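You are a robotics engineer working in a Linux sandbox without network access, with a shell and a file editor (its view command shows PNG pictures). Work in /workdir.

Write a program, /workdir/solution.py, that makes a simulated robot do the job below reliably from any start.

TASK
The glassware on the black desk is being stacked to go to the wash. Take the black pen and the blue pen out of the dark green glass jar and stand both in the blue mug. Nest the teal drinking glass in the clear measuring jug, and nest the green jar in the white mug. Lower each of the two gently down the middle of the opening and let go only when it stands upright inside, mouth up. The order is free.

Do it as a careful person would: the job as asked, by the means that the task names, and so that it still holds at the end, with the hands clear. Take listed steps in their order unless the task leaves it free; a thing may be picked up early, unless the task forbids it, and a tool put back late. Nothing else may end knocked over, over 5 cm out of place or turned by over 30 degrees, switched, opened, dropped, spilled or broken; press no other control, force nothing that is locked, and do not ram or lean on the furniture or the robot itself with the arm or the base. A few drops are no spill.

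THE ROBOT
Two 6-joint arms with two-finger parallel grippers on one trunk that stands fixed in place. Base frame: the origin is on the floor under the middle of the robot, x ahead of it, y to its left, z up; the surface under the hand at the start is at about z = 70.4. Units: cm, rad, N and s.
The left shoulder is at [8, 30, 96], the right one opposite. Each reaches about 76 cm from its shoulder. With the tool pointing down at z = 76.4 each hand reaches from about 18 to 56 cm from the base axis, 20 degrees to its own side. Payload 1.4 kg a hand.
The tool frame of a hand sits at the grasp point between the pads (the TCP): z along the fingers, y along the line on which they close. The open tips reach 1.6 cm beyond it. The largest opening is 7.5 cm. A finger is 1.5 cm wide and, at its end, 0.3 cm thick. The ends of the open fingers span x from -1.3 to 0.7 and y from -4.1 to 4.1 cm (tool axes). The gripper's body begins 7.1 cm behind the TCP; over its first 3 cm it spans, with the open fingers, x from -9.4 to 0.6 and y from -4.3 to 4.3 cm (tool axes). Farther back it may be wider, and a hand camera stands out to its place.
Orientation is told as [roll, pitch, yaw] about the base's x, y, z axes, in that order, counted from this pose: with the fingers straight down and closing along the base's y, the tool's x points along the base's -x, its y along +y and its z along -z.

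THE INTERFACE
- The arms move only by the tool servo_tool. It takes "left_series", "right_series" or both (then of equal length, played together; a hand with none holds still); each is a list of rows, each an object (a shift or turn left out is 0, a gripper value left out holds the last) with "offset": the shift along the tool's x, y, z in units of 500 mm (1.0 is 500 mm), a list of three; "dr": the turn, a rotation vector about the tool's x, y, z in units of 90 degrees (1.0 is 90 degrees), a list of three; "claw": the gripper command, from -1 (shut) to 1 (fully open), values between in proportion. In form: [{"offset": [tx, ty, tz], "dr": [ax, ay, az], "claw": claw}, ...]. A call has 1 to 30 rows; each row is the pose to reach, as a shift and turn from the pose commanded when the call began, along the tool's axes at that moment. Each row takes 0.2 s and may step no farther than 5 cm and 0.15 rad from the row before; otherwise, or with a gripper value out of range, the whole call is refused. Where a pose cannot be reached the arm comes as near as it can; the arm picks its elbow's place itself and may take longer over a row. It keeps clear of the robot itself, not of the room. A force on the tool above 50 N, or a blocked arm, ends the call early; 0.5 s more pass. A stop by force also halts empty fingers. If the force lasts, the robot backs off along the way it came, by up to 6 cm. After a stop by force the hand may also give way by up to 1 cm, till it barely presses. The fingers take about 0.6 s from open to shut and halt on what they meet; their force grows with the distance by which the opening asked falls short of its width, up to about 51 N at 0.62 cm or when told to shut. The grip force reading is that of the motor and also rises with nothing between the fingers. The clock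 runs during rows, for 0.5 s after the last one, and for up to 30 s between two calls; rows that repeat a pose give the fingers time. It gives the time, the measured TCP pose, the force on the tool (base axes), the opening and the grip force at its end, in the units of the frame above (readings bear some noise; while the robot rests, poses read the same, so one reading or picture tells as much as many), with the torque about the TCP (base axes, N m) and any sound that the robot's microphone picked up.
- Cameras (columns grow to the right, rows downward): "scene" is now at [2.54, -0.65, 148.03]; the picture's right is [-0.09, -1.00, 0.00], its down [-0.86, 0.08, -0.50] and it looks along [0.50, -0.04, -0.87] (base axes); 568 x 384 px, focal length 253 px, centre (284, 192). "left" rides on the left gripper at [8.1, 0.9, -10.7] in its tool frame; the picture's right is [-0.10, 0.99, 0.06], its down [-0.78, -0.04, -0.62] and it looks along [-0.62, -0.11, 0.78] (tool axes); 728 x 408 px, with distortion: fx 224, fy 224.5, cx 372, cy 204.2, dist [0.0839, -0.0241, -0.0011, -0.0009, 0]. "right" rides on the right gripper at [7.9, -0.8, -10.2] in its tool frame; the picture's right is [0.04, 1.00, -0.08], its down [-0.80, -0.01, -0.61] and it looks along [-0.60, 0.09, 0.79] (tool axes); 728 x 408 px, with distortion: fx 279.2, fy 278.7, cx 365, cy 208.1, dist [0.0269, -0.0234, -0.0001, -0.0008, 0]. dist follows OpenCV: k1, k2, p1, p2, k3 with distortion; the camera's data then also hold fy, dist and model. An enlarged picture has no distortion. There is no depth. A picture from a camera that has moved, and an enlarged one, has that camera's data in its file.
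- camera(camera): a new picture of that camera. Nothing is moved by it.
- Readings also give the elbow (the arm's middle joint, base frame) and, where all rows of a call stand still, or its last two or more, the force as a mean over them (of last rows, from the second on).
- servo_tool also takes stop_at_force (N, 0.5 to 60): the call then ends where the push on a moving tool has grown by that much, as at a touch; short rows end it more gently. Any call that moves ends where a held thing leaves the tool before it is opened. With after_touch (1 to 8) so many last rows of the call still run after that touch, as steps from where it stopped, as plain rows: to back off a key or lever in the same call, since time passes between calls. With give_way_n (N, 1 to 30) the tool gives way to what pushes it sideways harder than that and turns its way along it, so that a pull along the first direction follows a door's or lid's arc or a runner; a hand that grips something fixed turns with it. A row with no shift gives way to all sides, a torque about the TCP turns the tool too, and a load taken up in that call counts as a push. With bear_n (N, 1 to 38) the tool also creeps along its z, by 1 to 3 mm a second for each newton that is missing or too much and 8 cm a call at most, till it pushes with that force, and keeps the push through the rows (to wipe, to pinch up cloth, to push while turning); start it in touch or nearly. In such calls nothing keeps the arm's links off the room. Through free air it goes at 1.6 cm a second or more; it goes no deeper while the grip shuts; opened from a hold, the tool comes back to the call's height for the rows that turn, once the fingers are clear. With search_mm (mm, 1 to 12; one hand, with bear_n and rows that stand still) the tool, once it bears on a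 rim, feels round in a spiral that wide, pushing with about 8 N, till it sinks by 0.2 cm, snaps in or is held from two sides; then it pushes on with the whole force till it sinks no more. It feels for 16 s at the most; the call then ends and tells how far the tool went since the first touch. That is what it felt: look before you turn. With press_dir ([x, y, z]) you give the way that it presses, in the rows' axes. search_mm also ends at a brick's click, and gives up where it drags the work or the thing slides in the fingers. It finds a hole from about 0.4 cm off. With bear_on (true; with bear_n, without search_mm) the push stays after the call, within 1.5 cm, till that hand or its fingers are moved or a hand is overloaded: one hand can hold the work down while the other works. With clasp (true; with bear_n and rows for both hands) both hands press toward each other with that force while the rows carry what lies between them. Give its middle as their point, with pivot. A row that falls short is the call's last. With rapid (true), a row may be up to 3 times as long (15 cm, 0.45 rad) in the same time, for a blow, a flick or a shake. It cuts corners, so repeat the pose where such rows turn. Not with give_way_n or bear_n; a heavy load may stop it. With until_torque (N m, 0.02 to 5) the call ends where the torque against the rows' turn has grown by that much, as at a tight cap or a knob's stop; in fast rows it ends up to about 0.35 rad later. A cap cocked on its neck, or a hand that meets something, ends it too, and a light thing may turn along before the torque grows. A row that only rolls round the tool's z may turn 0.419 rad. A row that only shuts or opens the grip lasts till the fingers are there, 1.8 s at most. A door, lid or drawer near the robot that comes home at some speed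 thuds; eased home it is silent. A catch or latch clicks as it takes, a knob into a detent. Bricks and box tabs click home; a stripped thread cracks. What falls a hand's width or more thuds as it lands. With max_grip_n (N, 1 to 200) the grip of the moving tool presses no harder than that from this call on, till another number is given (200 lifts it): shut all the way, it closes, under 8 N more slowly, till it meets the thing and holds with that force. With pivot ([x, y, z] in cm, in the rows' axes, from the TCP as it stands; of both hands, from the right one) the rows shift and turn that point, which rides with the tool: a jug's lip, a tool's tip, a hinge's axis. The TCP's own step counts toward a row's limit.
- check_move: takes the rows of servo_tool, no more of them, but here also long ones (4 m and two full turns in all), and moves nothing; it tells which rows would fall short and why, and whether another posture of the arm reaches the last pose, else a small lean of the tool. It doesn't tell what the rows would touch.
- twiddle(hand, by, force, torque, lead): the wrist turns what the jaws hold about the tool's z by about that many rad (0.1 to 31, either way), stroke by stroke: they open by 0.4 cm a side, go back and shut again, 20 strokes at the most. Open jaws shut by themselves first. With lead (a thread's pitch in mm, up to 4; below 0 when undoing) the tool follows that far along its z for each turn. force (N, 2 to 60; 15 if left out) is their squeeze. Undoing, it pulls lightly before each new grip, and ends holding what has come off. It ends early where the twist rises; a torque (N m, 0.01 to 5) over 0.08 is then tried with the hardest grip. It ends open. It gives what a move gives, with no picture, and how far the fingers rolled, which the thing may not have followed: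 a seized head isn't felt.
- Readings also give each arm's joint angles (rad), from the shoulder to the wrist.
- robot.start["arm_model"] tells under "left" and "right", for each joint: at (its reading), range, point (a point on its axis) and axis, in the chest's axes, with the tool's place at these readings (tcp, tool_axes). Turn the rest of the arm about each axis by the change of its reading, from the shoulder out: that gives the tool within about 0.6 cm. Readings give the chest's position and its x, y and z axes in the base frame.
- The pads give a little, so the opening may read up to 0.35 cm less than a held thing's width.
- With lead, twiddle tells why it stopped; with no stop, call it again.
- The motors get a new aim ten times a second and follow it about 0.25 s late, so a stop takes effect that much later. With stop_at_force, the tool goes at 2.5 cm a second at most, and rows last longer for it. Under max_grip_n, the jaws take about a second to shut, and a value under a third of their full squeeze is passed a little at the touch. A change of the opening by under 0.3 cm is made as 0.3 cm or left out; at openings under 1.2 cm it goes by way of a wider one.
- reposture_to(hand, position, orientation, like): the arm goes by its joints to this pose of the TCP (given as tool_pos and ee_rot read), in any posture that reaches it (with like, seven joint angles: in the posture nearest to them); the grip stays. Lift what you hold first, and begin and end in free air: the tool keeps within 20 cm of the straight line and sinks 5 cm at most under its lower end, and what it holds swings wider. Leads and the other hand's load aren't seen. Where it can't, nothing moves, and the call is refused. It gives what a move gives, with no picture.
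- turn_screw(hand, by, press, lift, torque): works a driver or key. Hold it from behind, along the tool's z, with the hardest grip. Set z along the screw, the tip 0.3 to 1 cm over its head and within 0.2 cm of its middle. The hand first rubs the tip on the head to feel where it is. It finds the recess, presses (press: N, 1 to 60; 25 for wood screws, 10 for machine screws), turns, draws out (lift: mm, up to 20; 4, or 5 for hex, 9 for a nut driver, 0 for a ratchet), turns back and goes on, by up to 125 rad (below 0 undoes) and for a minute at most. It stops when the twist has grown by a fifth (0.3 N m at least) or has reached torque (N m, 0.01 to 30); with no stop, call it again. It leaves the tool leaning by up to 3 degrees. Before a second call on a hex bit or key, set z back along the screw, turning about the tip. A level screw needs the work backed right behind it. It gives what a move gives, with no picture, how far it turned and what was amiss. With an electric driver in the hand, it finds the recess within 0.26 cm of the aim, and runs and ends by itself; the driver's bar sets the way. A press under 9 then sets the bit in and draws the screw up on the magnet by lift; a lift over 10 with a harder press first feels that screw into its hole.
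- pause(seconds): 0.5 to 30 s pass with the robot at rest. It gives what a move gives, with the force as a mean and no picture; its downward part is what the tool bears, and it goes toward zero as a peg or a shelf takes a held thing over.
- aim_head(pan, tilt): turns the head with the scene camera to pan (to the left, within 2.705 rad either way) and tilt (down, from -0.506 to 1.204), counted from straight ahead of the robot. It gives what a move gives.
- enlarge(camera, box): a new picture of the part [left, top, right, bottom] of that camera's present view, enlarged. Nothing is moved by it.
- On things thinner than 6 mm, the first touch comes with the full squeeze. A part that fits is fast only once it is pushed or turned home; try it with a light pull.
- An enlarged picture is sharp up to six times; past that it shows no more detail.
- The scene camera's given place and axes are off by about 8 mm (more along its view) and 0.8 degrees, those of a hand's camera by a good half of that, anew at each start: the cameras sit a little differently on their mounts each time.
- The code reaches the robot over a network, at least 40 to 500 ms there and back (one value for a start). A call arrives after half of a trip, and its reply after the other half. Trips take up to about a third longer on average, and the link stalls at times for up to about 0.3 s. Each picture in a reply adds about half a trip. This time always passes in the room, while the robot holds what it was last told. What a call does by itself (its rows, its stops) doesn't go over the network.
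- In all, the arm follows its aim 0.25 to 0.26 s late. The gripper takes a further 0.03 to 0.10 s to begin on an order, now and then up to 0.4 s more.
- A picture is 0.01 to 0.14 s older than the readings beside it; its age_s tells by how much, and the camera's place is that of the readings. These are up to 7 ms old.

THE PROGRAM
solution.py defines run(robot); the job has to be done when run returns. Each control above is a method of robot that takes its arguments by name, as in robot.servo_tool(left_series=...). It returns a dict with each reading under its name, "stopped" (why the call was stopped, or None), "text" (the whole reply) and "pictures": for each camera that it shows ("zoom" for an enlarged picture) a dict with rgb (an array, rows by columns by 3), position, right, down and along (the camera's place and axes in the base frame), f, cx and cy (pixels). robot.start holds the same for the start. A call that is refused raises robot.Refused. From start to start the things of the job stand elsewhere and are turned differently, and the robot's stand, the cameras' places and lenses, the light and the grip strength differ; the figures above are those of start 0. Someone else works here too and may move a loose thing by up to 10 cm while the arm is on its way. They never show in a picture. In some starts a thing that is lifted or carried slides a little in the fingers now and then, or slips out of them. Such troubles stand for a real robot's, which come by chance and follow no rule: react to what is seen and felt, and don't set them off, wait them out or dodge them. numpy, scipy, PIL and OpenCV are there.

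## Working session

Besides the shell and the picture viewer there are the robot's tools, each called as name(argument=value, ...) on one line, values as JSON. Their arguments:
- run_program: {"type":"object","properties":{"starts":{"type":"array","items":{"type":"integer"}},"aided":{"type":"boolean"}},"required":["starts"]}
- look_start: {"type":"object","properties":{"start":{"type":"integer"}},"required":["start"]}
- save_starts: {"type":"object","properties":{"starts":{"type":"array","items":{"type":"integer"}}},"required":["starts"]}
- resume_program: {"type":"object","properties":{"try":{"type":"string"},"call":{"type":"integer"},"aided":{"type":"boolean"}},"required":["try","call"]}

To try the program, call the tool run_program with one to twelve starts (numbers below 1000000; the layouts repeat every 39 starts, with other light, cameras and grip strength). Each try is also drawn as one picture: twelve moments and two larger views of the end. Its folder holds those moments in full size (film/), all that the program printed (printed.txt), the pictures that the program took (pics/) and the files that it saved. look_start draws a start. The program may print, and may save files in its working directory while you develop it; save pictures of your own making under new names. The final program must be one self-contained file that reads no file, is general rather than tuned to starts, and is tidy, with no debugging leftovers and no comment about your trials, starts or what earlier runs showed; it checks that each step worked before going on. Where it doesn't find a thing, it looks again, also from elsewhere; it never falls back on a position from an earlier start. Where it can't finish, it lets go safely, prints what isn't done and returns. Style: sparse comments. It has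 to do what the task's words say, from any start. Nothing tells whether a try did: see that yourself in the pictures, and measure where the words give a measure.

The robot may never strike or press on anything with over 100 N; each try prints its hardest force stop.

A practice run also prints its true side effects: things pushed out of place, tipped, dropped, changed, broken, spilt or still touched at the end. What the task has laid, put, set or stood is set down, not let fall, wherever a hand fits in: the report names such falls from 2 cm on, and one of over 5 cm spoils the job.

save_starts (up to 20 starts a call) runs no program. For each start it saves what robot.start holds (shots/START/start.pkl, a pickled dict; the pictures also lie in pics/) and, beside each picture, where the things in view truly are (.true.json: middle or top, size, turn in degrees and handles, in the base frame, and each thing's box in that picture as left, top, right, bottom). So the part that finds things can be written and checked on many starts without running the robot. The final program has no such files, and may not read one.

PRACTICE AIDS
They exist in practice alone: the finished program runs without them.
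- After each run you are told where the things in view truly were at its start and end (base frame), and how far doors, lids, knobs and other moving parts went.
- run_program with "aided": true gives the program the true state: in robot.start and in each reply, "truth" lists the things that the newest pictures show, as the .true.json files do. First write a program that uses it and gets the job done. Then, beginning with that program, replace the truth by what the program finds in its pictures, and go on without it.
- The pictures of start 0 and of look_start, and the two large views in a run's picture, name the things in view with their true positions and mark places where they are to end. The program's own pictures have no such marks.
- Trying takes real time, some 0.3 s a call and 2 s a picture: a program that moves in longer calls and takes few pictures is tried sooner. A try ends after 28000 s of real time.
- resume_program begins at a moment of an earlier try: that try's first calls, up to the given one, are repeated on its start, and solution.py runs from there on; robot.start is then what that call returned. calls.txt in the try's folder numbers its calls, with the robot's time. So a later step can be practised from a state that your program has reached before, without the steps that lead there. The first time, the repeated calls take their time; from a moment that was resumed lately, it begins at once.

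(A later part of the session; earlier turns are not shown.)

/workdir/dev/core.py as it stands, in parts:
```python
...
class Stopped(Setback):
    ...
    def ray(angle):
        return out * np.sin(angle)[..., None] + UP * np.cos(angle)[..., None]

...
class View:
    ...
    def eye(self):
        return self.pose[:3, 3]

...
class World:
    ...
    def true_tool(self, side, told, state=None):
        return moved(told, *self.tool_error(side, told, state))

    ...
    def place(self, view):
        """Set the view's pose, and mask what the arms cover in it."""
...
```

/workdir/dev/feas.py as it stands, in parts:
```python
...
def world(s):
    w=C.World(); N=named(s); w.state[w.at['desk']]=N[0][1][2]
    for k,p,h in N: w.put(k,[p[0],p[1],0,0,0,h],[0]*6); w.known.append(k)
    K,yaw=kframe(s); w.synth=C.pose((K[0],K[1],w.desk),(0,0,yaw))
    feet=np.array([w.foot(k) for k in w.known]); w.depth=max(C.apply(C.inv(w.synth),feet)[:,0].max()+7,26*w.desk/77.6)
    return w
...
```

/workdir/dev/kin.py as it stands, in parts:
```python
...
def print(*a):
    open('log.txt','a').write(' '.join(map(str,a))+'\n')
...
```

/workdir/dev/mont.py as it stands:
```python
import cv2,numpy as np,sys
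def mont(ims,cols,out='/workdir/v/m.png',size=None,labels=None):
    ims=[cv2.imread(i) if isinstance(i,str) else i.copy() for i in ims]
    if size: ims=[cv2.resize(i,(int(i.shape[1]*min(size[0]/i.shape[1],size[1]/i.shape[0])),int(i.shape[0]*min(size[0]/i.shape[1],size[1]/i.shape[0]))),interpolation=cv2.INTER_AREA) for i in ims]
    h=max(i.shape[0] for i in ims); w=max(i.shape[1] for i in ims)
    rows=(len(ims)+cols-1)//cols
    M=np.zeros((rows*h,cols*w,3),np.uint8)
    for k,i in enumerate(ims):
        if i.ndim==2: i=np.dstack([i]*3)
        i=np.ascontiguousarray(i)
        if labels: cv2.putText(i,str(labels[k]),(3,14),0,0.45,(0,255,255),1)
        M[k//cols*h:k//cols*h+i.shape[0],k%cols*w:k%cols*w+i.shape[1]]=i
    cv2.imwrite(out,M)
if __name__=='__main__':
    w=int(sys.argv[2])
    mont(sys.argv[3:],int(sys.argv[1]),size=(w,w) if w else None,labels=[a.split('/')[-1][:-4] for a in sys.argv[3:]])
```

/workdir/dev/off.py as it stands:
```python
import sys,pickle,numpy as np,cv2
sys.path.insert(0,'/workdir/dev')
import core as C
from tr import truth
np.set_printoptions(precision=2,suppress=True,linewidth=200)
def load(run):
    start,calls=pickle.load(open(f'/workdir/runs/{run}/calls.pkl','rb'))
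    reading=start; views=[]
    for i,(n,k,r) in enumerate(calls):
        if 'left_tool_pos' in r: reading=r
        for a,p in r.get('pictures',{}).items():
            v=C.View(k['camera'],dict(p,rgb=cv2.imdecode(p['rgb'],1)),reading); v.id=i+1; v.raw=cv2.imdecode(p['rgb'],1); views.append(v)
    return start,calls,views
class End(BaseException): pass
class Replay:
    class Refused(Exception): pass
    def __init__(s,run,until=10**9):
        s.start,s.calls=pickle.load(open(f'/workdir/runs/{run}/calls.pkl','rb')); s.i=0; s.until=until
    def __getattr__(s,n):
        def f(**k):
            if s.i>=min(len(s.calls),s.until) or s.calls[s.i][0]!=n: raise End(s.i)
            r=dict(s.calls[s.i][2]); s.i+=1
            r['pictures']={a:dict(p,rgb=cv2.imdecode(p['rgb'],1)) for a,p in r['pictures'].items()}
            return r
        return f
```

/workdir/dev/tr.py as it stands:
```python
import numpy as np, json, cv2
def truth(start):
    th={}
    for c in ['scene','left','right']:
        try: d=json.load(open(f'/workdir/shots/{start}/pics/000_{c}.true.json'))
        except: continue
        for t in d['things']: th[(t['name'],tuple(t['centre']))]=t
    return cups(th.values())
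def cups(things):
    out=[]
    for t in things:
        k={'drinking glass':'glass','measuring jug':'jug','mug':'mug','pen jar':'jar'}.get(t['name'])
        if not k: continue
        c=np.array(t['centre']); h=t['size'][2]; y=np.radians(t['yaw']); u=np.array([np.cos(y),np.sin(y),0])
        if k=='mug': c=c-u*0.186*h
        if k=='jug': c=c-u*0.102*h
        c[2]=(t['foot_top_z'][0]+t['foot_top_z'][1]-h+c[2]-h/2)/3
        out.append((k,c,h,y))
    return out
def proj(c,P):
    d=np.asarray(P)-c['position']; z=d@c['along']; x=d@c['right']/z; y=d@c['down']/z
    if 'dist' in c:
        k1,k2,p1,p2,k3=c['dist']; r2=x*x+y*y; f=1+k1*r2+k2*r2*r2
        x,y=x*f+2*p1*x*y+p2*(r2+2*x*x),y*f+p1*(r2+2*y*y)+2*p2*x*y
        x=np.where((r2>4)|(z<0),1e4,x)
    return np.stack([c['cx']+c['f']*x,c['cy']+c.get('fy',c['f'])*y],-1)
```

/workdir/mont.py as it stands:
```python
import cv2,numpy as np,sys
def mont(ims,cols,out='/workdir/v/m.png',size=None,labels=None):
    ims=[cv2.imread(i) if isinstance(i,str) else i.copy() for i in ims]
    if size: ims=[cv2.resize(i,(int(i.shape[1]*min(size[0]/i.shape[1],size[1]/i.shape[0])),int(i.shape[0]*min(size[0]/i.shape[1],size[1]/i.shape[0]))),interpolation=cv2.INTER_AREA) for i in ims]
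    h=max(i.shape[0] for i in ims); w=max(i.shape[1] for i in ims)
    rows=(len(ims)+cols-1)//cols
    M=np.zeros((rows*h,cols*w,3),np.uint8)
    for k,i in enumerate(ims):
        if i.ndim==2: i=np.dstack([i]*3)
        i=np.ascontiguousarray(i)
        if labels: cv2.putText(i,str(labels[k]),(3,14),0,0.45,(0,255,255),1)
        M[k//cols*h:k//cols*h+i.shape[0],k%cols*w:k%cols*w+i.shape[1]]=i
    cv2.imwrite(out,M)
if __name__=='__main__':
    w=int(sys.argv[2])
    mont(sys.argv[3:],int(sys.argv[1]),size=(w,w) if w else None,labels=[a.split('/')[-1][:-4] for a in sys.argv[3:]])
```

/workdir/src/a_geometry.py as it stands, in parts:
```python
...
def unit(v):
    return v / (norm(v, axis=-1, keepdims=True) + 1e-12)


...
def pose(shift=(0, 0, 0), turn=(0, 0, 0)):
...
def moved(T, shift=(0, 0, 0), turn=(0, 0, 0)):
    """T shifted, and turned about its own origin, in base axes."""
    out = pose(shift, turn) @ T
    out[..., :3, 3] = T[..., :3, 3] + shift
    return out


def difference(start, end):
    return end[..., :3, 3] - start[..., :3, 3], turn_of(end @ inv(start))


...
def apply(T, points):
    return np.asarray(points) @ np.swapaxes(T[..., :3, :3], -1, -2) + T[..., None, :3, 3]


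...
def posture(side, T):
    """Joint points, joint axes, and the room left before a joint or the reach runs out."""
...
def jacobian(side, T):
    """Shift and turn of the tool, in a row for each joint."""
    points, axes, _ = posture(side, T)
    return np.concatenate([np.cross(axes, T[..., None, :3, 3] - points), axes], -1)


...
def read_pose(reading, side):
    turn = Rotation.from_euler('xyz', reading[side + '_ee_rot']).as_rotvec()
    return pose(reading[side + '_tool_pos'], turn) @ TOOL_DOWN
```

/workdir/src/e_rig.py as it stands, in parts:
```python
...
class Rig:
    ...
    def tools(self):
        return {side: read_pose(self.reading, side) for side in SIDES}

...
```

run_program(starts=[2,8,6,33], aided=true)

```text
start 2: the program ran to its end; ended at 235 s after 138 calls; force stops 0; side effects: none; picture: runs/013_start2/film.png
truly, at the start (base frame, cm): pen middle [61.3, 8.7, 75.9], turned -124.0 degrees; mug middle [47.8, 14.5, 72.5], turned 7.0 degrees; pen middle [58.9, 8.8, 75.9], turned 32.0 degrees; drinking glass middle [41.2, -25.2, 74.3], turned -153.0 degrees; measuring jug middle [40.7, -5.8, 75.0], turned 91.0 degrees; pen jar middle [59.3, 8.6, 73.7], turned -113.0 degrees; mug middle [35.2, 18.0, 72.5], turned 84.0 degrees; synthesizer high b key middle [43.5, 31.2, 77.7], turned to -0.0 degrees (shut 0.0, open 4.0); synthesizer high a key middle [43.4, 33.4, 77.7], turned to -0.0 degrees (shut 0.0, open 4.0); synthesizer high a sharp key middle [47.4, 32.4, 78.6], turned to -0.0 degrees (shut 0.0, open 4.0); synthesizer high g key middle [43.4, 35.6, 77.7], turned to -0.0 degrees (shut 0.0, open 4.0); synthesizer high g sharp key middle [47.4, 34.6, 78.6], turned to -0.0 degrees (shut 0.0, open 4.0); synthesizer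 high f key middle [43.4, 37.8, 77.7], turned to -0.0 degrees (shut 0.0, open 4.0); synthesizer high f sharp key middle [47.4, 36.8, 78.6], turned to -0.0 degrees (shut 0.0, open 4.0); synthesizer power switch middle [58.1, 31.6, 85.9], turned to -0.0 degrees (shut 0.0, open 50.0); synthesizer volume knob middle [54.2, 34.2, 82.2], turned to 0.0 degrees (shut 0.0, open 270.0)
truly, at the end (base frame, cm): pen middle [61.3, 8.7, 75.9], turned -124.0 degrees; mug middle [47.8, 14.5, 72.5], turned 7.0 degrees; pen middle [58.9, 8.8, 75.9], turned 32.0 degrees; drinking glass middle [41.2, -25.2, 74.3], turned -153.0 degrees; measuring jug middle [40.7, -5.8, 75.0], turned 91.0 degrees; pen jar middle [59.3, 8.6, 73.7], turned -113.0 degrees; mug middle [35.2, 18.0, 72.5], turned 84.0 degrees; synthesizer high b key middle [43.5, 31.2, 77.7], turned to -0.0 degrees (shut 0.0, open 4.0); synthesizer high a key middle [43.4, 33.4, 77.7], turned to -0.0 degrees (shut 0.0, open 4.0); synthesizer high g key middle [43.4, 35.6, 77.7], turned to -0.0 degrees (shut 0.0, open 4.0); synthesizer high f key middle [43.4, 37.8, 77.7], turned to -0.0 degrees (shut 0.0, open 4.0); synthesizer high e key middle [43.3, 40.0, 77.7], turned to -0.0 degrees (shut 0.0, open 4.0); synthesizer high a sharp key middle [47.4, 32.4, 78.6], turned to -0.0 degrees (shut 0.0, open 4.0); synthesizer high g sharp key middle [47.4, 34.6, 78.6], turned to -0.0 degrees (shut 0.0, open 4.0); synthesizer high d key middle [43.3, 42.2, 77.7], turned to -0.0 degrees (shut 0.0, open 4.0); synthesizer high f sharp key middle [47.4, 36.8, 78.6], turned to -0.0 degrees (shut 0.0, open 4.0)
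truly, parts that move: synthesizer high b key turns from 0 (shut) to 4 (open) degrees: -0 at the start, -0 to -0 on the way, -0 at the end; synthesizer high a key turns from 0 (shut) to 4 (open) degrees: -0 at the start, -0 to -0 on the way, -0 at the end; synthesizer high a sharp key turns from 0 (shut) to 4 (open) degrees: -0 at the start, -0 to -0 on the way, -0 at the end; synthesizer high g key turns from 0 (shut) to 4 (open) degrees: -0 at the start, -0 to -0 on the way, -0 at the end; synthesizer high g sharp key turns from 0 (shut) to 4 (open) degrees: -0 at the start, -0 to -0 on the way, -0 at the end; synthesizer high f key turns from 0 (shut) to 4 (open) degrees: -0 at the start, -0 to -0 on the way, -0 at the end; synthesizer high f sharp key turns from 0 (shut) to 4 (open) degrees: -0 at the start, -0 to -0 on the way, -0 at the end; synthesizer power switch turns from 0 (shut) to 50 (open) degrees: -0 at the start, -0 to -0 on the way, -0 at the end

start 8: the program ran to its end; ended at 214 s after 152 calls; force stops 0; side effects: none; picture: runs/013_start8/film.png
truly, at the start (base frame, cm): pen middle [68.6, 1.1, 86.2], turned 120.0 degrees; mug middle [54.6, 15.0, 82.5], turned -22.0 degrees; pen middle [72.0, 1.3, 86.2], turned 106.0 degrees; drinking glass middle [49.6, -28.1, 84.9], turned -65.0 degrees; measuring jug middle [47.2, -2.8, 85.7], turned -3.0 degrees; pen jar middle [70.3, 1.9, 83.8], turned 4.0 degrees; mug middle [38.6, 20.3, 82.5], turned -93.0 degrees; synthesizer high b key middle [47.0, 33.6, 88.4], turned to -0.0 degrees (shut 0.0, open 4.0); synthesizer high a key middle [46.8, 36.0, 88.4], turned to -0.0 degrees (shut 0.0, open 4.0); synthesizer high e key middle [46.2, 43.5, 88.4], turned to -0.0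 degrees (shut 0.0, open 4.0); synthesizer high a sharp key middle [51.4, 35.2, 89.4], turned to -0.0 degrees (shut 0.0, open 4.0); synthesizer high d key middle [46.0, 45.9, 88.4], turned to -0.0 degrees (shut 0.0, open 4.0); computer mouse middle [49.1, -48.3, 79.4], turned -85.0 degrees; synthesizer high c key middle [45.8, 48.4, 88.4], turned to -0.0 degrees (shut 0.0, open 4.0); studio rack gain knob middle [43.5, 45.9, 76.1], turned to 0.0 degrees (shut 0.0, open 270.0); note pad middle [61.7, -29.5, 78.3], turned -116.0 degrees
truly, at the end (base frame, cm): pen middle [68.6, 1.1, 86.2], turned 120.0 degrees; mug middle [54.6, 15.0, 82.5], turned -22.0 degrees; pen middle [72.0, 1.3, 86.2], turned 106.0 degrees; drinking glass middle [49.6, -28.1, 84.9], turned -65.0 degrees; measuring jug middle [47.2, -2.8, 85.7], turned -3.0 degrees; pen jar middle [70.3, 1.9, 83.8], turned 4.0 degrees; mug middle [38.6, 20.3, 82.5], turned -93.0 degrees; synthesizer high b key middle [47.0, 33.6, 88.4], turned to -0.0 degrees (shut 0.0, open 4.0); synthesizer high a key middle [46.8, 36.0, 88.4], turned to -0.0 degrees (shut 0.0, open 4.0); synthesizer high g key middle [46.6, 38.5, 88.4], turned to -0.0 degrees (shut 0.0, open 4.0); synthesizer high f key middle [46.4, 41.0, 88.4], turned to -0.0 degrees (shut 0.0, open 4.0); synthesizer high e key middle [46.2, 43.5, 88.4], turned to -0.0 degrees (shut 0.0, open 4.0); synthesizer high d key middle [46.0, 45.9, 88.4], turned to -0.0 degrees (shut 0.0, open 4.0); synthesizer high a sharp key middle [51.4, 35.2, 89.4], turned to -0.0 degrees (shut 0.0, open 4.0); synthesizer high g sharp key middle [51.2, 37.6, 89.4], turned to -0.0 degrees (shut 0.0, open 4.0); synthesizer high f sharp key middle [51.0, 40.1, 89.4], turned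 to -0.0 degrees (shut 0.0, open 4.0)
truly, parts that move: synthesizer high b key turns from 0 (shut) to 4 (open) degrees: -0 at the start, -0 to -0 on the way, -0 at the end; synthesizer high a key turns from 0 (shut) to 4 (open) degrees: -0 at the start, -0 to -0 on the way, -0 at the end; synthesizer high e key turns from 0 (shut) to 4 (open) degrees: -0 at the start, -0 to -0 on the way, -0 at the end; synthesizer high a sharp key turns from 0 (shut) to 4 (open) degrees: -0 at the start, -0 to -0 on the way, -0 at the end; synthesizer high d key turns from 0 (shut) to 4 (open) degrees: -0 at the start, -0 to -0 on the way, -0 at the end; synthesizer high c key turns from 0 (shut) to 4 (open) degrees: -0 at the start, -0 to -0 on the way, -0 at the end; studio rack gain knob turns from 0 (shut) to 270 (open) degrees: 0 at the start, 0 to 0 on the way, 0 at the end; synthesizer high d sharp key turns from 0 (shut) to 4 (open) degrees: -0 at the start, -0 to -0 on the way, -0 at the end

start 6: the program crashed; ended at 144 s after 99 calls; force stops 0; side effects: none; picture: runs/013_start6/film.png
truly, at the start (base frame, cm): pen middle [76.8, 23.8, 86.9], turned 160.0 degrees; mug middle [58.7, 20.1, 82.9], turned -111.0 degrees; pen middle [78.5, 26.6, 86.9], turned 68.0 degrees; drinking glass middle [49.7, -16.6, 84.3], turned -15.0 degrees; measuring jug middle [46.1, 3.0, 85.1], turned 95.0 degrees; pen jar middle [78.6, 24.3, 84.3], turned -99.0 degrees; mug middle [40.6, 26.0, 82.9], turned 83.0 degrees; computer mouse middle [52.2, -33.5, 79.5], turned -59.0 degrees; synthesizer high b key middle [46.2, 45.4, 88.5], turned to -0.0 degrees (shut 0.0, open 4.0); synthesizer high a key middle [46.0, 47.9, 88.5], turned to -0.0 degrees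 (shut 0.0, open 4.0); synthesizer high a sharp key middle [50.6, 47.1, 89.5], turned to -0.0 degrees (shut 0.0, open 4.0); synthesizer high g key middle [45.8, 50.4, 88.5], turned to -0.0 degrees (shut 0.0, open 4.0); synthesizer high g sharp key middle [50.4, 49.6, 89.5], turned to -0.0 degrees (shut 0.0, open 4.0); synthesizer high f key middle [45.5, 52.9, 88.5], turned to -0.0 degrees (shut 0.0, open 4.0); synthesizer high f sharp key middle [50.2, 52.1, 89.5], turned to -0.0 degrees (shut 0.0, open 4.0); studio rack phantom switch middle [42.7, 51.6, 75.3], turned to -0.0 degrees (shut 0.0, open 50.0)
truly, at the end (base frame, cm): pen middle [76.8, 23.8, 86.9], turned 160.0 degrees; mug middle [58.7, 20.1, 82.9], turned -111.0 degrees; pen middle [78.5, 26.6, 86.9], turned 68.0 degrees; drinking glass middle [49.7, -16.6, 84.3], turned -15.0 degrees; measuring jug middle [46.1, 3.0, 85.1], turned 95.0 degrees; pen jar middle [78.6, 24.3, 84.3], turned -99.0 degrees; mug middle [40.6, 26.0, 82.9], turned 83.0 degrees; synthesizer high b key middle [46.2, 45.4, 88.5], turned to -0.0 degrees (shut 0.0, open 4.0); synthesizer high a key middle [46.0, 47.9, 88.5], turned to -0.0 degrees (shut 0.0, open 4.0); synthesizer high g key middle [45.8, 50.4, 88.5], turned to -0.0 degrees (shut 0.0, open 4.0); synthesizer high a sharp key middle [50.6, 47.1, 89.5], turned to -0.0 degrees (shut 0.0, open 4.0); synthesizer high f key middle [45.5, 52.9, 88.5], turned to -0.0 degrees (shut 0.0, open 4.0); synthesizer high g sharp key middle [50.4, 49.6, 89.5], turned to -0.0 degrees (shut 0.0, open 4.0); synthesizer high f sharp key middle [50.2, 52.1, 89.5], turned to -0.0 degrees (shut 0.0, open 4.0); synthesizer high e key middle [45.3, 55.4, 88.5], turned to -0.0 degrees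 (shut 0.0, open 4.0); synthesizer high d key middle [45.1, 57.9, 88.5], turned to -0.0 degrees (shut 0.0, open 4.0)
truly, parts that move: synthesizer high b key turns from 0 (shut) to 4 (open) degrees: -0 at the start, -0 to -0 on the way, -0 at the end; synthesizer high a key turns from 0 (shut) to 4 (open) degrees: -0 at the start, -0 to -0 on the way, -0 at the end; synthesizer high a sharp key turns from 0 (shut) to 4 (open) degrees: -0 at the start, -0 to -0 on the way, -0 at the end; synthesizer high g key turns from 0 (shut) to 4 (open) degrees: -0 at the start, -0 to -0 on the way, -0 at the end; synthesizer high g sharp key turns from 0 (shut) to 4 (open) degrees: -0 at the start, -0 to -0 on the way, -0 at the end; synthesizer high f key turns from 0 (shut) to 4 (open) degrees: -0 at the start, -0 to -0 on the way, -0 at the end; synthesizer high f sharp key turns from 0 (shut) to 4 (open) degrees: -0 at the start, -0 to -0 on the way, -0 at the end; studio rack phantom switch turns from 0 (shut) to 50 (open) degrees: -0 at the start, -0 to -0 on the way, -0 at the end
Traceback (most recent call last):
  File "/workdir/dev/t5.py", line 7, in run
    rig.watch(mid); p=rig.planner(side); n=4000
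    ~~~~~~~~~^^^^^
  File "/workdir/dev/core.py", line 1014, in watch
    self.travel(side, goal)
    ~~~~~~~~~~~^^^^^^^^^^^^
  File "/workdir/dev/core.py", line 980, in travel
    self.follow(side, way, 3.0 if self.loads[side] is None else 2.0)
    ~~~~~~~~~~~^^^^^^^^^^^^^^^^^^^^^^^^^^^^^^^^^^^^^^^^^^^^^^^^^^^^^
  File "/workdir/dev/core.py", line 946, in follow
    self.send(side, np.array([between(knots[i], knots[i + 1], [place - i])[0]
    ~~~~~~~~~^^^^^^^^^^^^^^^^^^^^^^^^^^^^^^^^^^^^^^^^^^^^^^^^^^^^^^^^^^^^^^^^
  File "/workdir/dev/core.py", line 933, in send
    raise Stopped(self.reading['stopped'] or 'the %s arm fell short' % side)
core.Stopped: the left arm fell short

start 33: the program ran to its end; ended at 214 s after 137 calls; force stops 1, the hardest at 50 N; side effects: none; picture: runs/013_start33/film.png
truly, at the start (base frame, cm): pen middle [73.3, 12.2, 78.3], turned 43.0 degrees; mug middle [56.3, 7.5, 74.8], turned -76.0 degrees; pen middle [71.5, 10.3, 78.3], turned 34.0 degrees; drinking glass middle [44.4, -24.5, 76.6], turned -28.0 degrees; measuring jug middle [41.4, -9.2, 77.4], turned -84.0 degrees; pen jar middle [72.3, 10.8, 76.0], turned 61.0 degrees; mug middle [43.8, 8.6, 74.8], turned -74.0 degrees; synthesizer high b key middle [45.2, 29.2, 80.3], turned to -0.0 degrees (shut 0.0, open 4.0); synthesizer high a key middle [45.1, 31.5, 80.3], turned to -0.0 degrees (shut 0.0, open 4.0); synthesizer high g key middle [45.0, 33.8, 80.3], turned to -0.0 degrees (shut 0.0, open 4.0); synthesizer high f key middle [44.9, 36.1, 80.3], turned to -0.0 degrees (shut 0.0, open 4.0); synthesizer high a sharp key middle [49.3, 30.5, 81.2], turned to -0.0 degrees (shut 0.0, open 4.0); synthesizer high g sharp key middle [49.2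, 32.8, 81.2], turned to -0.0 degrees (shut 0.0, open 4.0); synthesizer high e key middle [44.9, 38.4, 80.3], turned to -0.0 degrees (shut 0.0, open 4.0); synthesizer high f sharp key middle [49.1, 35.1, 81.2], turned to -0.0 degrees (shut 0.0, open 4.0); synthesizer high d key middle [44.8, 40.7, 80.3], turned to -0.0 degrees (shut 0.0, open 4.0)
truly, at the end (base frame, cm): pen middle [73.3, 12.2, 78.3], turned 43.0 degrees; mug middle [56.3, 7.5, 74.8], turned -76.0 degrees; pen middle [71.5, 10.3, 78.3], turned 34.0 degrees; drinking glass middle [44.4, -24.5, 76.6], turned -28.0 degrees; measuring jug middle [41.4, -9.2, 77.4], turned -84.0 degrees; pen jar middle [72.3, 10.8, 76.0], turned 61.0 degrees; mug middle [43.8, 8.6, 74.8], turned -74.0 degrees; synthesizer high g key middle [45.0, 33.8, 80.3], turned to -0.0 degrees (shut 0.0, open 4.0); synthesizer high a key middle [45.1, 31.5, 80.3], turned to -0.0 degrees (shut 0.0, open 4.0); synthesizer high f key middle [44.9, 36.1, 80.3], turned to -0.0 degrees (shut 0.0, open 4.0); synthesizer high b key middle [45.2, 29.2, 80.3], turned to -0.0 degrees (shut 0.0, open 4.0); synthesizer high e key middle [44.9, 38.4, 80.3], turned to -0.0 degrees (shut 0.0, open 4.0); synthesizer high d key middle [44.8, 40.7, 80.3], turned to -0.0 degrees (shut 0.0, open 4.0); synthesizer high c key middle [44.7, 42.9, 80.3], turned to -0.0 degrees (shut 0.0, open 4.0); synthesizer high g sharp key middle [49.2, 32.8, 81.2], turned to -0.0 degrees (shut 0.0, open 4.0); synthesizer high f sharp key middle [49.1, 35.1, 81.2], turned to -0.0 degrees (shut 0.0, open 4.0)
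truly, parts that move: synthesizer high b key turns from 0 (shut) to 4 (open) degrees: -0 at the start, -0 to -0 on the way, -0 at the end; synthesizer high a key turns from 0 (shut) to 4 (open) degrees: -0 at the start, -0 to -0 on the way, -0 at the end; synthesizer high g key turns from 0 (shut) to 4 (open) degrees: -0 at the start, -0 to -0 on the way, -0 at the end; synthesizer high f key turns from 0 (shut) to 4 (open) degrees: -0 at the start, -0 to -0 on the way, -0 at the end; synthesizer high a sharp key turns from 0 (shut) to 4 (open) degrees: -0 at the start, -0 to -0 on the way, -0 at the end; synthesizer high g sharp key turns from 0 (shut) to 4 (open) degrees: -0 at the start, -0 to -0 on the way, -0 at the end; synthesizer high e key turns from 0 (shut) to 4 (open) degrees: -0 at the start, -0 to -0 on the way, -0 at the end; synthesizer high f sharp key turns from 0 (shut) to 4 (open) degrees: -0 at the start, -0 to -0 on the way, -0 at the end
```

```bash
cd /workdir; for r in 013_start6 013_start33; do grep -B2 -A1 -e '^!!' -e resync -e '^>>' runs/$r/log.txt | cut -c1-200; grep SYNTH runs/$r/log.txt | cut -c1-100; done; grep -c . runs/013_start*/log.txt; tail -3 runs/013_start6/calls.txt | cut -c1-600; cd dev; python3 - <<'E'
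from off import *
start,calls=pickle.load(open('/workdir/runs/013_start33/calls.pkl','rb'))
w,first=pickle.load(open('/workdir/runs/013_start33/world.pkl','rb'))
for i,(n,k,r) in enumerate(calls):
    if r.get('stopped'):
        s='left' if 'left_series' in k else 'right'
        print(i+1,r['stopped'],r[s+'_tool_pos'],r[s+'_ee_rot'],r[s+'_wrist_force'],r[s+'_wrist_torque'],r[s+'_joint angles'])
        T=w.true_tool(s,C.read_pose(r,s)); print(C.apply(C.inv(w.synth),T[None,:3,3])/(w.desk/77.6),w.depth)
E
```

```text
  route left [ 56. -14. 111.] [ 53. -17. 107.] [ 53. -19. 105.] [ 51. -22.  99.] head -0.89 pitch 1.36 0.1s
  route left [ 51. -22. 100.] [ 52. -19. 104.] [ 62.   4. 107.] [ 76.  28. 107.] head -0.03 pitch 1.36 0.1s
 . #98 resync [ 2.31  4.55 -0.5 ] [ 0.03 -0.08  0.17] 0
>> the left arm fell short
  route left [ 74.  24. 107.] [ 58.  26. 107.] [ 42.  29. 106.] [ 27.  32. 106.] head -0.65 pitch 0.70 0.1s
 . #99 resync [-2.07  3.16  4.14] [-0.03  0.09 -0.17] 0
SYNTH (array([44.7 , 44.85, 77.75]), np.float64(0.1)) 0.7s glass[ 49.12 -15.74  77.75  13.46] blue[5
  route right [45. 26. 89.] [45. 27. 94.] [45. 28. 98.] [ 45.  29. 102.] head 0.91 pitch 1.27 0.1s
  route right [ 45.  28. 103.] [54. 18. 99.] [64.  7. 96.] [73. -3. 93.] head 0.45 pitch 1.38 0.1s
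!! #136 stopped stopped in row 17 (right hand): the force on the tool passed its limit at 50 N (the readings are from after the stop); the commanded pose is now the measured one
 . #136 resync [ 6.45 -6.11 -1.9 ] [ 0.03 -0.13 -0.11] 0
>> stopped in row 17 (right hand): the force on the tool passed its limit at 50 N (the readings are from after the stop); the commanded pose is now the measured one
  route right [67.  3. 94.] [54. -9. 98.] [ 40. -21. 102.] [ 27. -32. 106.] head 0.71 pitch 0.60 0.1s
SYNTH (array([45.69, 28.13, 70.85]), np.float64(0.05)) 0.5s glass[ 44.18 -24.76  70.85  12.55] blue[
runs/013_start2/log.txt:92
runs/013_start33/log.txt:95
runs/013_start6/log.txt:95
runs/013_start8/log.txt:125
97 134.1 s enlarge
98 139.6 s servo_tool
99 144.2 s servo_tool
136 stopped in row 17 (right hand): the force on the tool passed its limit at 50 N (the readings are from after the stop); the commanded pose is now the measured one [66.84, 2.85, 94.37] [-0.138, -1.239, 0.712] [-0.6, -0.6, 1.1] [-0.01, 0.17, 0.04] [0.48, 0.932, 0.0, 1.096, -0.129, 1.489, -0.075]
[[ 21.51 -28.77  25.83]] 32.424699925048664
```

```bash
cd /workdir; ls runs/013_start6/film runs/013_start33/film | head -40; python3 - <<'E'
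import pickle
start,calls=pickle.load(open('/workdir/runs/008_start0/calls.pkl','rb'))
for n,k,r in calls:
    if 'out of reach' in r['text']: print([l for l in r['text'].split('\n') if 'reach' in l], [k for k in r if 'left' not in k and 'right' not in k]); break
E
python3 dev/mont.py 3 568 $(ls runs/013_start6/film/*.png | tail -5 | head -3) shots/6/pics/000_scene.png $(ls runs/013_start33/film/*.png | tail -4 | head -2)
```

```text
runs/013_start33/film:
00_0s.png
01_14s.png
02_24s.png
03_44s.png
04_63s.png
05_80s.png
06_95s.png
07_112s.png
08_133s.png
09_161s.png
10_181s.png
11_214s.png

runs/013_start6/film:
00_0s.png
01_12s.png
02_18s.png
03_31s.png
04_46s.png
05_59s.png
06_70s.png
07_84s.png
08_95s.png
09_115s.png
10_129s.png
11_144s.png
['right hand out of reach, approached as far as the arm can: row 18 (row 18: joint 4 at its end (1 is at the shoulder); short by 0.6 cm and 0.07 rad)'] ['stopped', 'text', 'clock', 'chest position', 'chest axes', 'head pan, tilt', 'truth', 'pictures']
```

View /workdir/v/m.png

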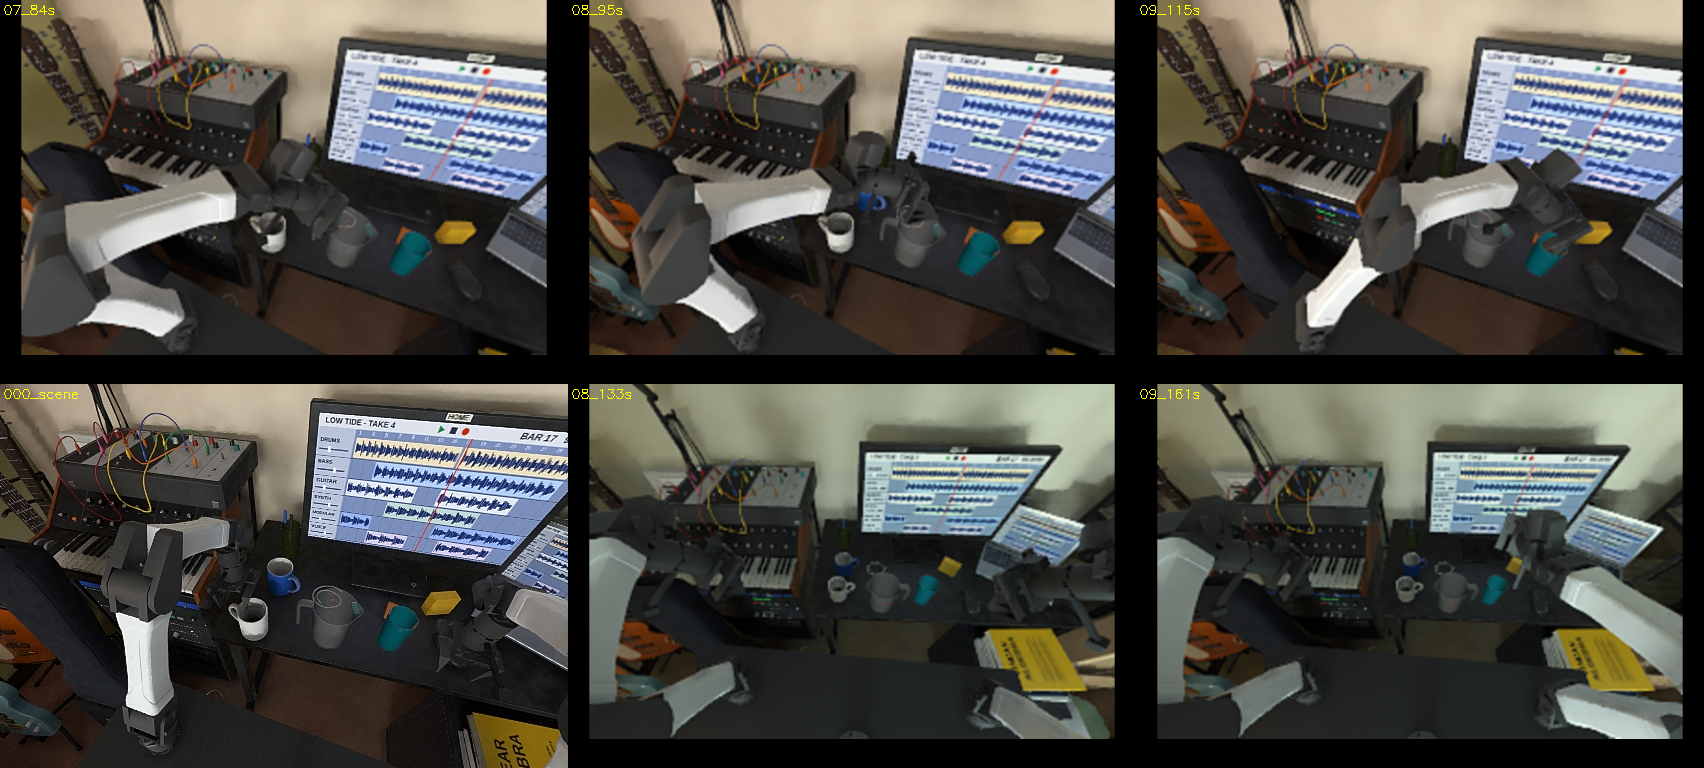

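```bash
cd /workdir/dev; cat > ba.py <<'E'
from off import *
from scipy.sparse import coo_matrix,diags
from scipy.sparse.linalg import spsolve
run=sys.argv[1]
start,calls,views=load(run); w,first=pickle.load(open(f'/workdir/runs/{run}/world.pkl','rb'))
V=[v for v in views if v.camera!='scene']
sift=cv2.SIFT_create(2500,contrastThreshold=0.02); 
for v in V:
    w.place(v); g=cv2.createCLAHE(2,(4,4)).apply(cv2.cvtColor(v.raw,cv2.COLOR_RGB2GRAY))
    k,v.d=sift.detectAndCompute(g,(v.covered<.5).astype(np.uint8)); v.k=np.array([p.pt for p in k])-0.25; v.sz=np.array([p.size for p in k])
    v.ray=C.unit(np.c_[(v.k-v.centre)/v.focal,np.ones(len(k))])@v.pose[:3,:3].T; v.image=None
bf=cv2.BFMatcher(); parent={}
def find(a):
    while parent.setdefault(a,a)!=a: parent[a]=parent[parent[a]]; a=parent[a]
    return a
for i,a in enumerate(V):
    for j,b in enumerate(V[:i]):
        if a.pose[:3,2]@b.pose[:3,2]<0.2: continue
        m=np.array([(x.queryIdx,x.trainIdx) for x,y in bf.knnMatch(a.d,b.d,k=2) if x.distance<.7*y.distance])
        if len(m)<8: continue
        n=C.unit(np.cross(a.ray[m[:,0]],b.eye-a.eye)); e=abs((n*b.ray[m[:,1]]).sum(1))
        m=m[e<0.02+.4/(C.norm(b.eye-a.eye)+20)]
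        for p,q in m: parent[find((i,p))]=find((j,q))
T={}
for a in list(parent): T.setdefault(find(a),[]).append(a)
P=[];O=[]
for t in T.values():
    if len(t)<3 or len({i for i,_ in t})<len(t): continue
    r=np.array([V[i].ray[p] for i,p in t]); o=np.array([V[i].eye for i,p in t]); M=np.eye(3)-r[:,:,None]*r[:,None]
    if np.linalg.eigvalsh(M.mean(0))[0]<.003: continue
    X=np.linalg.solve(M.sum(0),(M@o[...,None]).sum(0)[:,0])
    if (C.unit(X-o)*r).sum(1).min()<np.cos(.04): continue
    O+=[(i,len(P),*V[i].k[p],V[i].sz[p]) for i,p in t]; P.append(X)
P=np.array(P);O=np.array(O); ci,pi=O[:,0].astype(int),O[:,1].astype(int); uv=O[:,2:4]; sg=np.hypot(.35,.06*O[:,4])
T0=np.array([v.pose for v in V]); T=T0.copy(); f=np.array([v.focal for v in V])[ci,None]; cc=np.array([v.centre for v in V])[ci]; n=len(V)
def res(T,P):
    l=np.einsum('ni,nij->nj',P[pi]-T[ci,:3,3],T[ci,:3,:3]); return (cc+f*l[:,:2]/l[:,2:]-uv)/sg[:,None]
for s in (8,5,3,2,2,1.5,1.5,1.5,1.5,1.5):
    r=res(T,P); wt=1/(1+(r**2).sum(1)/s**2); R=[];Cc=[];D=[]
    for k in range(9):
        e=np.eye(9)[k]*1e-5; d=(res(C.moved(T,e[:3],e[3:6]),P+e[6:])-r)/1e-5*wt[:,None]
        R.append(np.arange(2*len(r))); Cc.append(np.repeat(6*ci+k if k<6 else 6*n+3*pi+k-6,2)); D.append(d.ravel())
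    J=coo_matrix((np.concatenate(D),(np.concatenate(R),np.concatenate(Cc))),shape=(2*len(r),6*n+3*len(P))).tocsr()
    pr=np.r_[np.tile([1.]*3+[.03]*3,n)**-2,np.full(3*len(P),1e-3)]; d0=np.r_[np.concatenate(C.difference(T0,T),1).ravel(),np.zeros(3*len(P))]
    H=(J.T@J+diags(pr)).tocsc(); x=-spsolve(H,J.T@(r*wt[:,None]).ravel()+pr*d0)
    T=C.moved(T,x[:6*n].reshape(-1,6)[:,:3],x[:6*n].reshape(-1,6)[:,3:]); P=P+x[6*n:].reshape(-1,3)
good=C.norm(r,axis=1)<2.5; cnt=np.bincount(ci[good],minlength=n)
print(run,len(P),'pts',good.mean().round(2),np.median(abs(r*sg[:,None])).round(2),cnt)
pickle.dump(dict(views=[dict(id=v.id,side=v.camera,told=v.told,tool=v.tools[v.camera],true=t,n=c,ekf=v.pose,q=v.reading[v.camera+'_joint angles']) for v,t,c in zip(V,T,cnt)],P=P[np.bincount(pi[good],minlength=len(P))>=3],w=w),open(f'ba_{run}.pkl','wb'))
E
for r in 013_start2 013_start8 013_start33; do timeout 500 python3 ba.py $r; done
```

```text
013_start2 2266 pts 0.91 0.11 [ 92  74  92  84 331 281 139 327  51  93 138  55 140  99  30  66 161 141  54 173  75 129 118 219 268 146 241 325 339 285 325 371 180 367  15  92  88 344 352 281 209 288 187 231 152 110 306 115 267
 260 223  61  24  32 112  28  94  13  50  16]
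013_start8 1556 pts 0.91 0.1 [ 59  96  39  84 216 186  47 280  76 129 112 105  43  71  39  50  48  85 122  69  32  70  46  58 192 179  61 164 167 219 202 226 142 146  18  64 234  82  12 183 295 100  16  29 157  30 199 176 152
 143 134  17  85   7 149  12  31  12  49  15]
013_start33 2615 pts 0.92 0.1 [337 334 275 365 102 129  62 124 211 185  78  69 139 143  34 303 129 133  81 272 222 279 138 380 229 241 369  44 205 167  47 209 539 508 350 227  35 310 420 132 240 360 293 390 223 293 284 181  83
 227  21  26 219 278  38 123  25  19  18]
```

```bash
cd /workdir/dev; cat > em.py <<'E'
from off import *
np.set_printoptions(precision=2,suppress=True,linewidth=190,floatmode='fixed',sign=' ')
RUNS=['013_start2','013_start8','013_start33']
def feats(v):
    s,T=v['side'],v['tool']; J=C.jacobian(s,T); pts,ax,_=C.posture(s,T); R=T[:3,:3]; Z=np.zeros((3,3)); t=T[:3,3]
    q=np.delete(v['q'],2)-[0,.4,1.5,0,1.57,0]
    com=[((pts[1]+pts[2])/2,1.2,1),((pts[2]+pts[3])/2,1.0,2),((pts[3]+pts[5])/2,.5,3),(C.apply(T,[[-4.4,0,-14]])[0],.4,4),(C.apply(T,[[-3,0,-9]])[0],.7,5)]
    tau=np.array([sum(-m*np.cross(ax[j],c-pts[j])[2] for c,m,l in com if l>=j)*.098 for j in range(6)])
    F={'off':J*.0175,'mount':np.r_[np.c_[R.T,Z],.0175*np.c_[Z,R.T]],'base':np.r_[np.c_[np.eye(3),Z],.0175*np.c_[np.cross(np.eye(3),t-pts[0]),np.eye(3)]],
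       'turn':J*[0,0,0,1,1,1]*.0175,'shift':J*[1,1,1,0,0,0]*.0175,'tau':(J*tau[:,None]*.0175)[1:]*.2,'gain':J*q[:,None]*.0175,
       'sin':np.r_[J*np.sin(q)[:,None],J*np.cos(q)[:,None]]*.0175,'sin2':np.r_[J*np.sin(2*q)[:,None],J*np.cos(2*q)[:,None]]*.0175*.3,
       'sign':(J*np.tanh(tau/[1,.3,.3,.1,.05,.02])[:,None])[1:]*.0175*.3,'len':np.c_[C.unit(np.diff(pts[1:],axis=0)),np.zeros((4,3))]*.3,
       'droop':np.array([[0,0,-1,0,0,0],np.r_[0,0,0,ax[1]*.0175]])*tau[1]*.1}
    return F,tau
def fit(run,names,show=False):
    D=pickle.load(open(f'ba_{run}.pkl','rb')); V=[v for v in D['views'] if v['n']>=22]; A=[];b=[];W=[]
    for v in V:
        F,_=feats(v); f=np.vstack([F[n] for n in names]); t=v['tool'][:3,3]; c=t-(50,0,90)
        G=np.r_[np.c_[np.eye(3),np.zeros((3,3))]*3,.05*np.c_[np.cross(np.eye(3),c),np.eye(3)],[np.r_[c*.05,0,0,0]]]
        a=np.vstack([G,f*(v['side']=='left'),f*(v['side']=='right')])
        # express at the camera
        a=np.c_[a[:,:3]+np.cross(a[:,3:],(v['told'][:3,3]+v['true'][:3,3])/2-t),a[:,3:]]
        A.append(a.T); b.append(np.concatenate(C.difference(v['told'],v['true']))); W.append(min(1,np.sqrt(v['n']/80))/np.r_[[.05]*3,[.0015]*3])
    A,b,W=np.array(A),np.array(b),np.array(W); rw=np.ones(len(V))
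    for _ in range(4):
        M=(A*(W*rw[:,None])[...,None]).reshape(-1,A.shape[2]); x=np.linalg.solve(M.T@M+np.eye(M.shape[1])*.3,M.T@(b*W*rw[:,None]).ravel()); r=b-A@x
        e=C.norm(r*W,axis=1); rw=1/np.sqrt(1+(e/2/np.median(e))**2)
    if show:
        print(' gauge',x[:7]*[3,3,3,2.9,2.9,2.9,5])
        for s,y in zip('lr',x[7:].reshape(2,-1)):
            print(' ',s,*[f'{n} {p}' for n,p in zip(names,np.split(y,np.cumsum([len(F[n]) for n in names])))])
    return V,r,x
if __name__=='__main__':
  for names in (['off','mount'],['off','mount','base'],['turn','shift','mount','base'],['off','mount','tau'],['off','mount','gain'],['off','mount','tau','gain'],['off','mount','tau','sign'],['off','mount','tau','len'],['off','mount','tau','base'],['off','mount','tau','sin'],['off','mount','tau','gain','sign','len','base'],['off','mount','tau','sin','sin2','sign','len','base']):
    print(' | '.join('%.3f cm %.3f deg'%(np.median(C.norm(r[:,:3],axis=1)),57.3*np.median(C.norm(r[:,3:],axis=1))) for r in (fit(run,names)[1] for run in RUNS)),names)
E
python3 em.py
```

```text
0.134 cm 0.277 deg | 0.137 cm 0.315 deg | 0.113 cm 0.270 deg ['off', 'mount']
0.117 cm 0.264 deg | 0.120 cm 0.270 deg | 0.111 cm 0.269 deg ['off', 'mount', 'base']
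0.112 cm 0.251 deg | 0.115 cm 0.271 deg | 0.104 cm 0.268 deg ['turn', 'shift', 'mount', 'base']
0.123 cm 0.188 deg | 0.118 cm 0.223 deg | 0.091 cm 0.172 deg ['off', 'mount', 'tau']
0.095 cm 0.161 deg | 0.117 cm 0.217 deg | 0.080 cm 0.125 deg ['off', 'mount', 'gain']
0.086 cm 0.151 deg | 0.106 cm 0.200 deg | 0.078 cm 0.129 deg ['off', 'mount', 'tau', 'gain']
0.125 cm 0.185 deg | 0.118 cm 0.208 deg | 0.083 cm 0.137 deg ['off', 'mount', 'tau', 'sign']
0.093 cm 0.177 deg | 0.114 cm 0.225 deg | 0.082 cm 0.173 deg ['off', 'mount', 'tau', 'len']
0.116 cm 0.164 deg | 0.109 cm 0.178 deg | 0.085 cm 0.166 deg ['off', 'mount', 'tau', 'base']
0.081 cm 0.153 deg | 0.105 cm 0.188 deg | 0.073 cm 0.120 deg ['off', 'mount', 'tau', 'sin']
0.077 cm 0.135 deg | 0.087 cm 0.138 deg | 0.068 cm 0.114 deg ['off', 'mount', 'tau', 'gain', 'sign', 'len', 'base']
0.073 cm 0.128 deg | 0.082 cm 0.110 deg | 0.060 cm 0.098 deg ['off', 'mount', 'tau', 'sin', 'sin2', 'sign', 'len', 'base']
```

```bash
cd /workdir/dev; python3 - <<'E'
from em import *
for names in (['off','mount','gain'],['off','mount','gain','tau']):
  for run in RUNS:
    V,r,x=fit(run,names,True)
    if len(names)==3: print('  mounts',pickle.load(open(f'ba_{run}.pkl','rb'))['w'].mounts)
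V,r,x=fit(RUNS[0],['off','mount','gain','tau'])
for run in RUNS:
  V,r,x=fit(run,['off','mount','gain','tau'])
  R=np.array([np.r_[e[:3],57.3*C.posture(v['side'],v['tool'])[1][[3,4,5]]@e[3:]] for v,e in zip(V,r) if v['n']>70]); print(R.std(0))
E
```

```text
 gauge [-0.39  1.91  1.04 -0.54 -1.12  1.77 -0.56]
  l off [-2.53  0.99 -0.38 -2.55  0.81  0.66] mount [ 0.50 -0.27 -0.49  0.09  0.35  0.68] gain [ 0.41  0.24 -0.06 -0.19 -0.40  0.25]
  r off [-1.07  0.81  0.44  2.05 -2.65  0.63] mount [ 0.38  0.37  0.62 -0.12 -0.23  0.60] gain [-0.37  0.26  0.02 -0.16  0.20 -0.24]
  mounts {'left': array([-0.49,  0.25,  0.71]), 'right': array([-0.26, -0.24, -0.25])}
 gauge [ 0.53  0.17  1.31 -0.45 -1.49  0.04 -0.10]
  l off [-0.44  0.95  0.04  0.80  0.38 -0.74] mount [ 0.98 -0.25 -0.66  0.09  0.10 -0.72] gain [ 0.26  0.36  0.02 -0.20 -0.37  0.22]
  r off [ 1.51  0.93  0.45  0.89 -2.92 -2.87] mount [ 0.22 -0.01 -0.12  0.08  0.44 -2.87] gain [-0.16  0.15 -0.03 -0.27 -0.03 -0.45]
  mounts {'left': array([-0.80,  0.09,  0.82]), 'right': array([ 0.13, -0.03,  0.33])}
 gauge [-0.14 -0.15  0.29 -0.31 -0.80 -0.28 -0.30]
  l off [-0.38  0.24  0.31 -1.26  0.17 -0.13] mount [ 0.62 -0.36  0.28  0.33  0.40 -0.10] gain [ 0.27  0.26 -0.11 -0.17 -0.29  0.23]
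  r off [ 0.01  0.36 -0.08 -0.29  0.18 -0.48] mount [ 0.08  0.03  0.78  0.25  0.42 -0.48] gain [-0.38  0.19 -0.16 -0.28  0.44 -0.43]
  mounts {'left': array([-0.57,  0.28, -0.25]), 'right': array([ 0.09, -0.06, -0.69])}
 gauge [-0.42  1.92  1.14 -0.54 -1.10  1.77 -0.69]
  l off [-2.50  0.81 -0.69 -2.94  0.81  0.67] mount [ 0.52 -0.26 -0.44  0.10  0.35  0.69] gain [ 0.38  0.14  0.08  0.00 -0.39  0.24] tau [ 0.11  0.33  0.96  0.06 -0.71]
  r off [-1.10  0.96  0.10  1.32 -2.70  0.62] mount [ 0.42  0.35  0.69 -0.17 -0.20  0.60] gain [-0.33  0.51  0.22  0.20  0.16 -0.23] tau [-0.06  0.26  2.67 -0.03 -0.15]
 gauge [ 0.50  0.19  1.41 -0.46 -1.50  0.06 -0.18]
  l off [-0.45  0.75 -0.93  0.31  0.40 -0.73] mount [ 0.96 -0.24 -0.61  0.11  0.09 -0.71] gain [ 0.26  0.24  0.11  0.10 -0.14  0.20] tau [ 0.11  0.92  0.95  5.24  0.16]
  r off [ 1.45  0.61  0.99 -0.02 -2.91 -2.88] mount [ 0.23 -0.02 -0.10  0.06  0.41 -2.88] gain [-0.12 -0.05  0.05  0.08 -0.16 -0.42] tau [ 0.19 -0.36  2.93  2.47  0.09]
 gauge [-0.14 -0.15  0.30 -0.31 -0.81 -0.29 -0.29]
  l off [-0.36  0.46 -0.34 -1.01  0.16 -0.13] mount [ 0.62 -0.38  0.29  0.33  0.39 -0.10] gain [ 0.28  0.44 -0.10 -0.27 -0.22  0.22] tau [-0.13  0.56 -1.00  1.56 -0.20]
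  r off [ 0.03  0.12 -0.19 -0.50  0.19 -0.48] mount [ 0.07  0.01  0.78  0.25  0.43 -0.48] gain [-0.38  0.00 -0.12 -0.18  0.36 -0.43] tau [ 0.14  0.11  0.65  1.08 -0.23]
[ 0.07  0.07  0.06  0.07  0.11  0.12]
[ 0.07  0.06  0.10  0.10  0.13  0.12]
[ 0.06  0.06  0.05  0.08  0.11  0.10]
```

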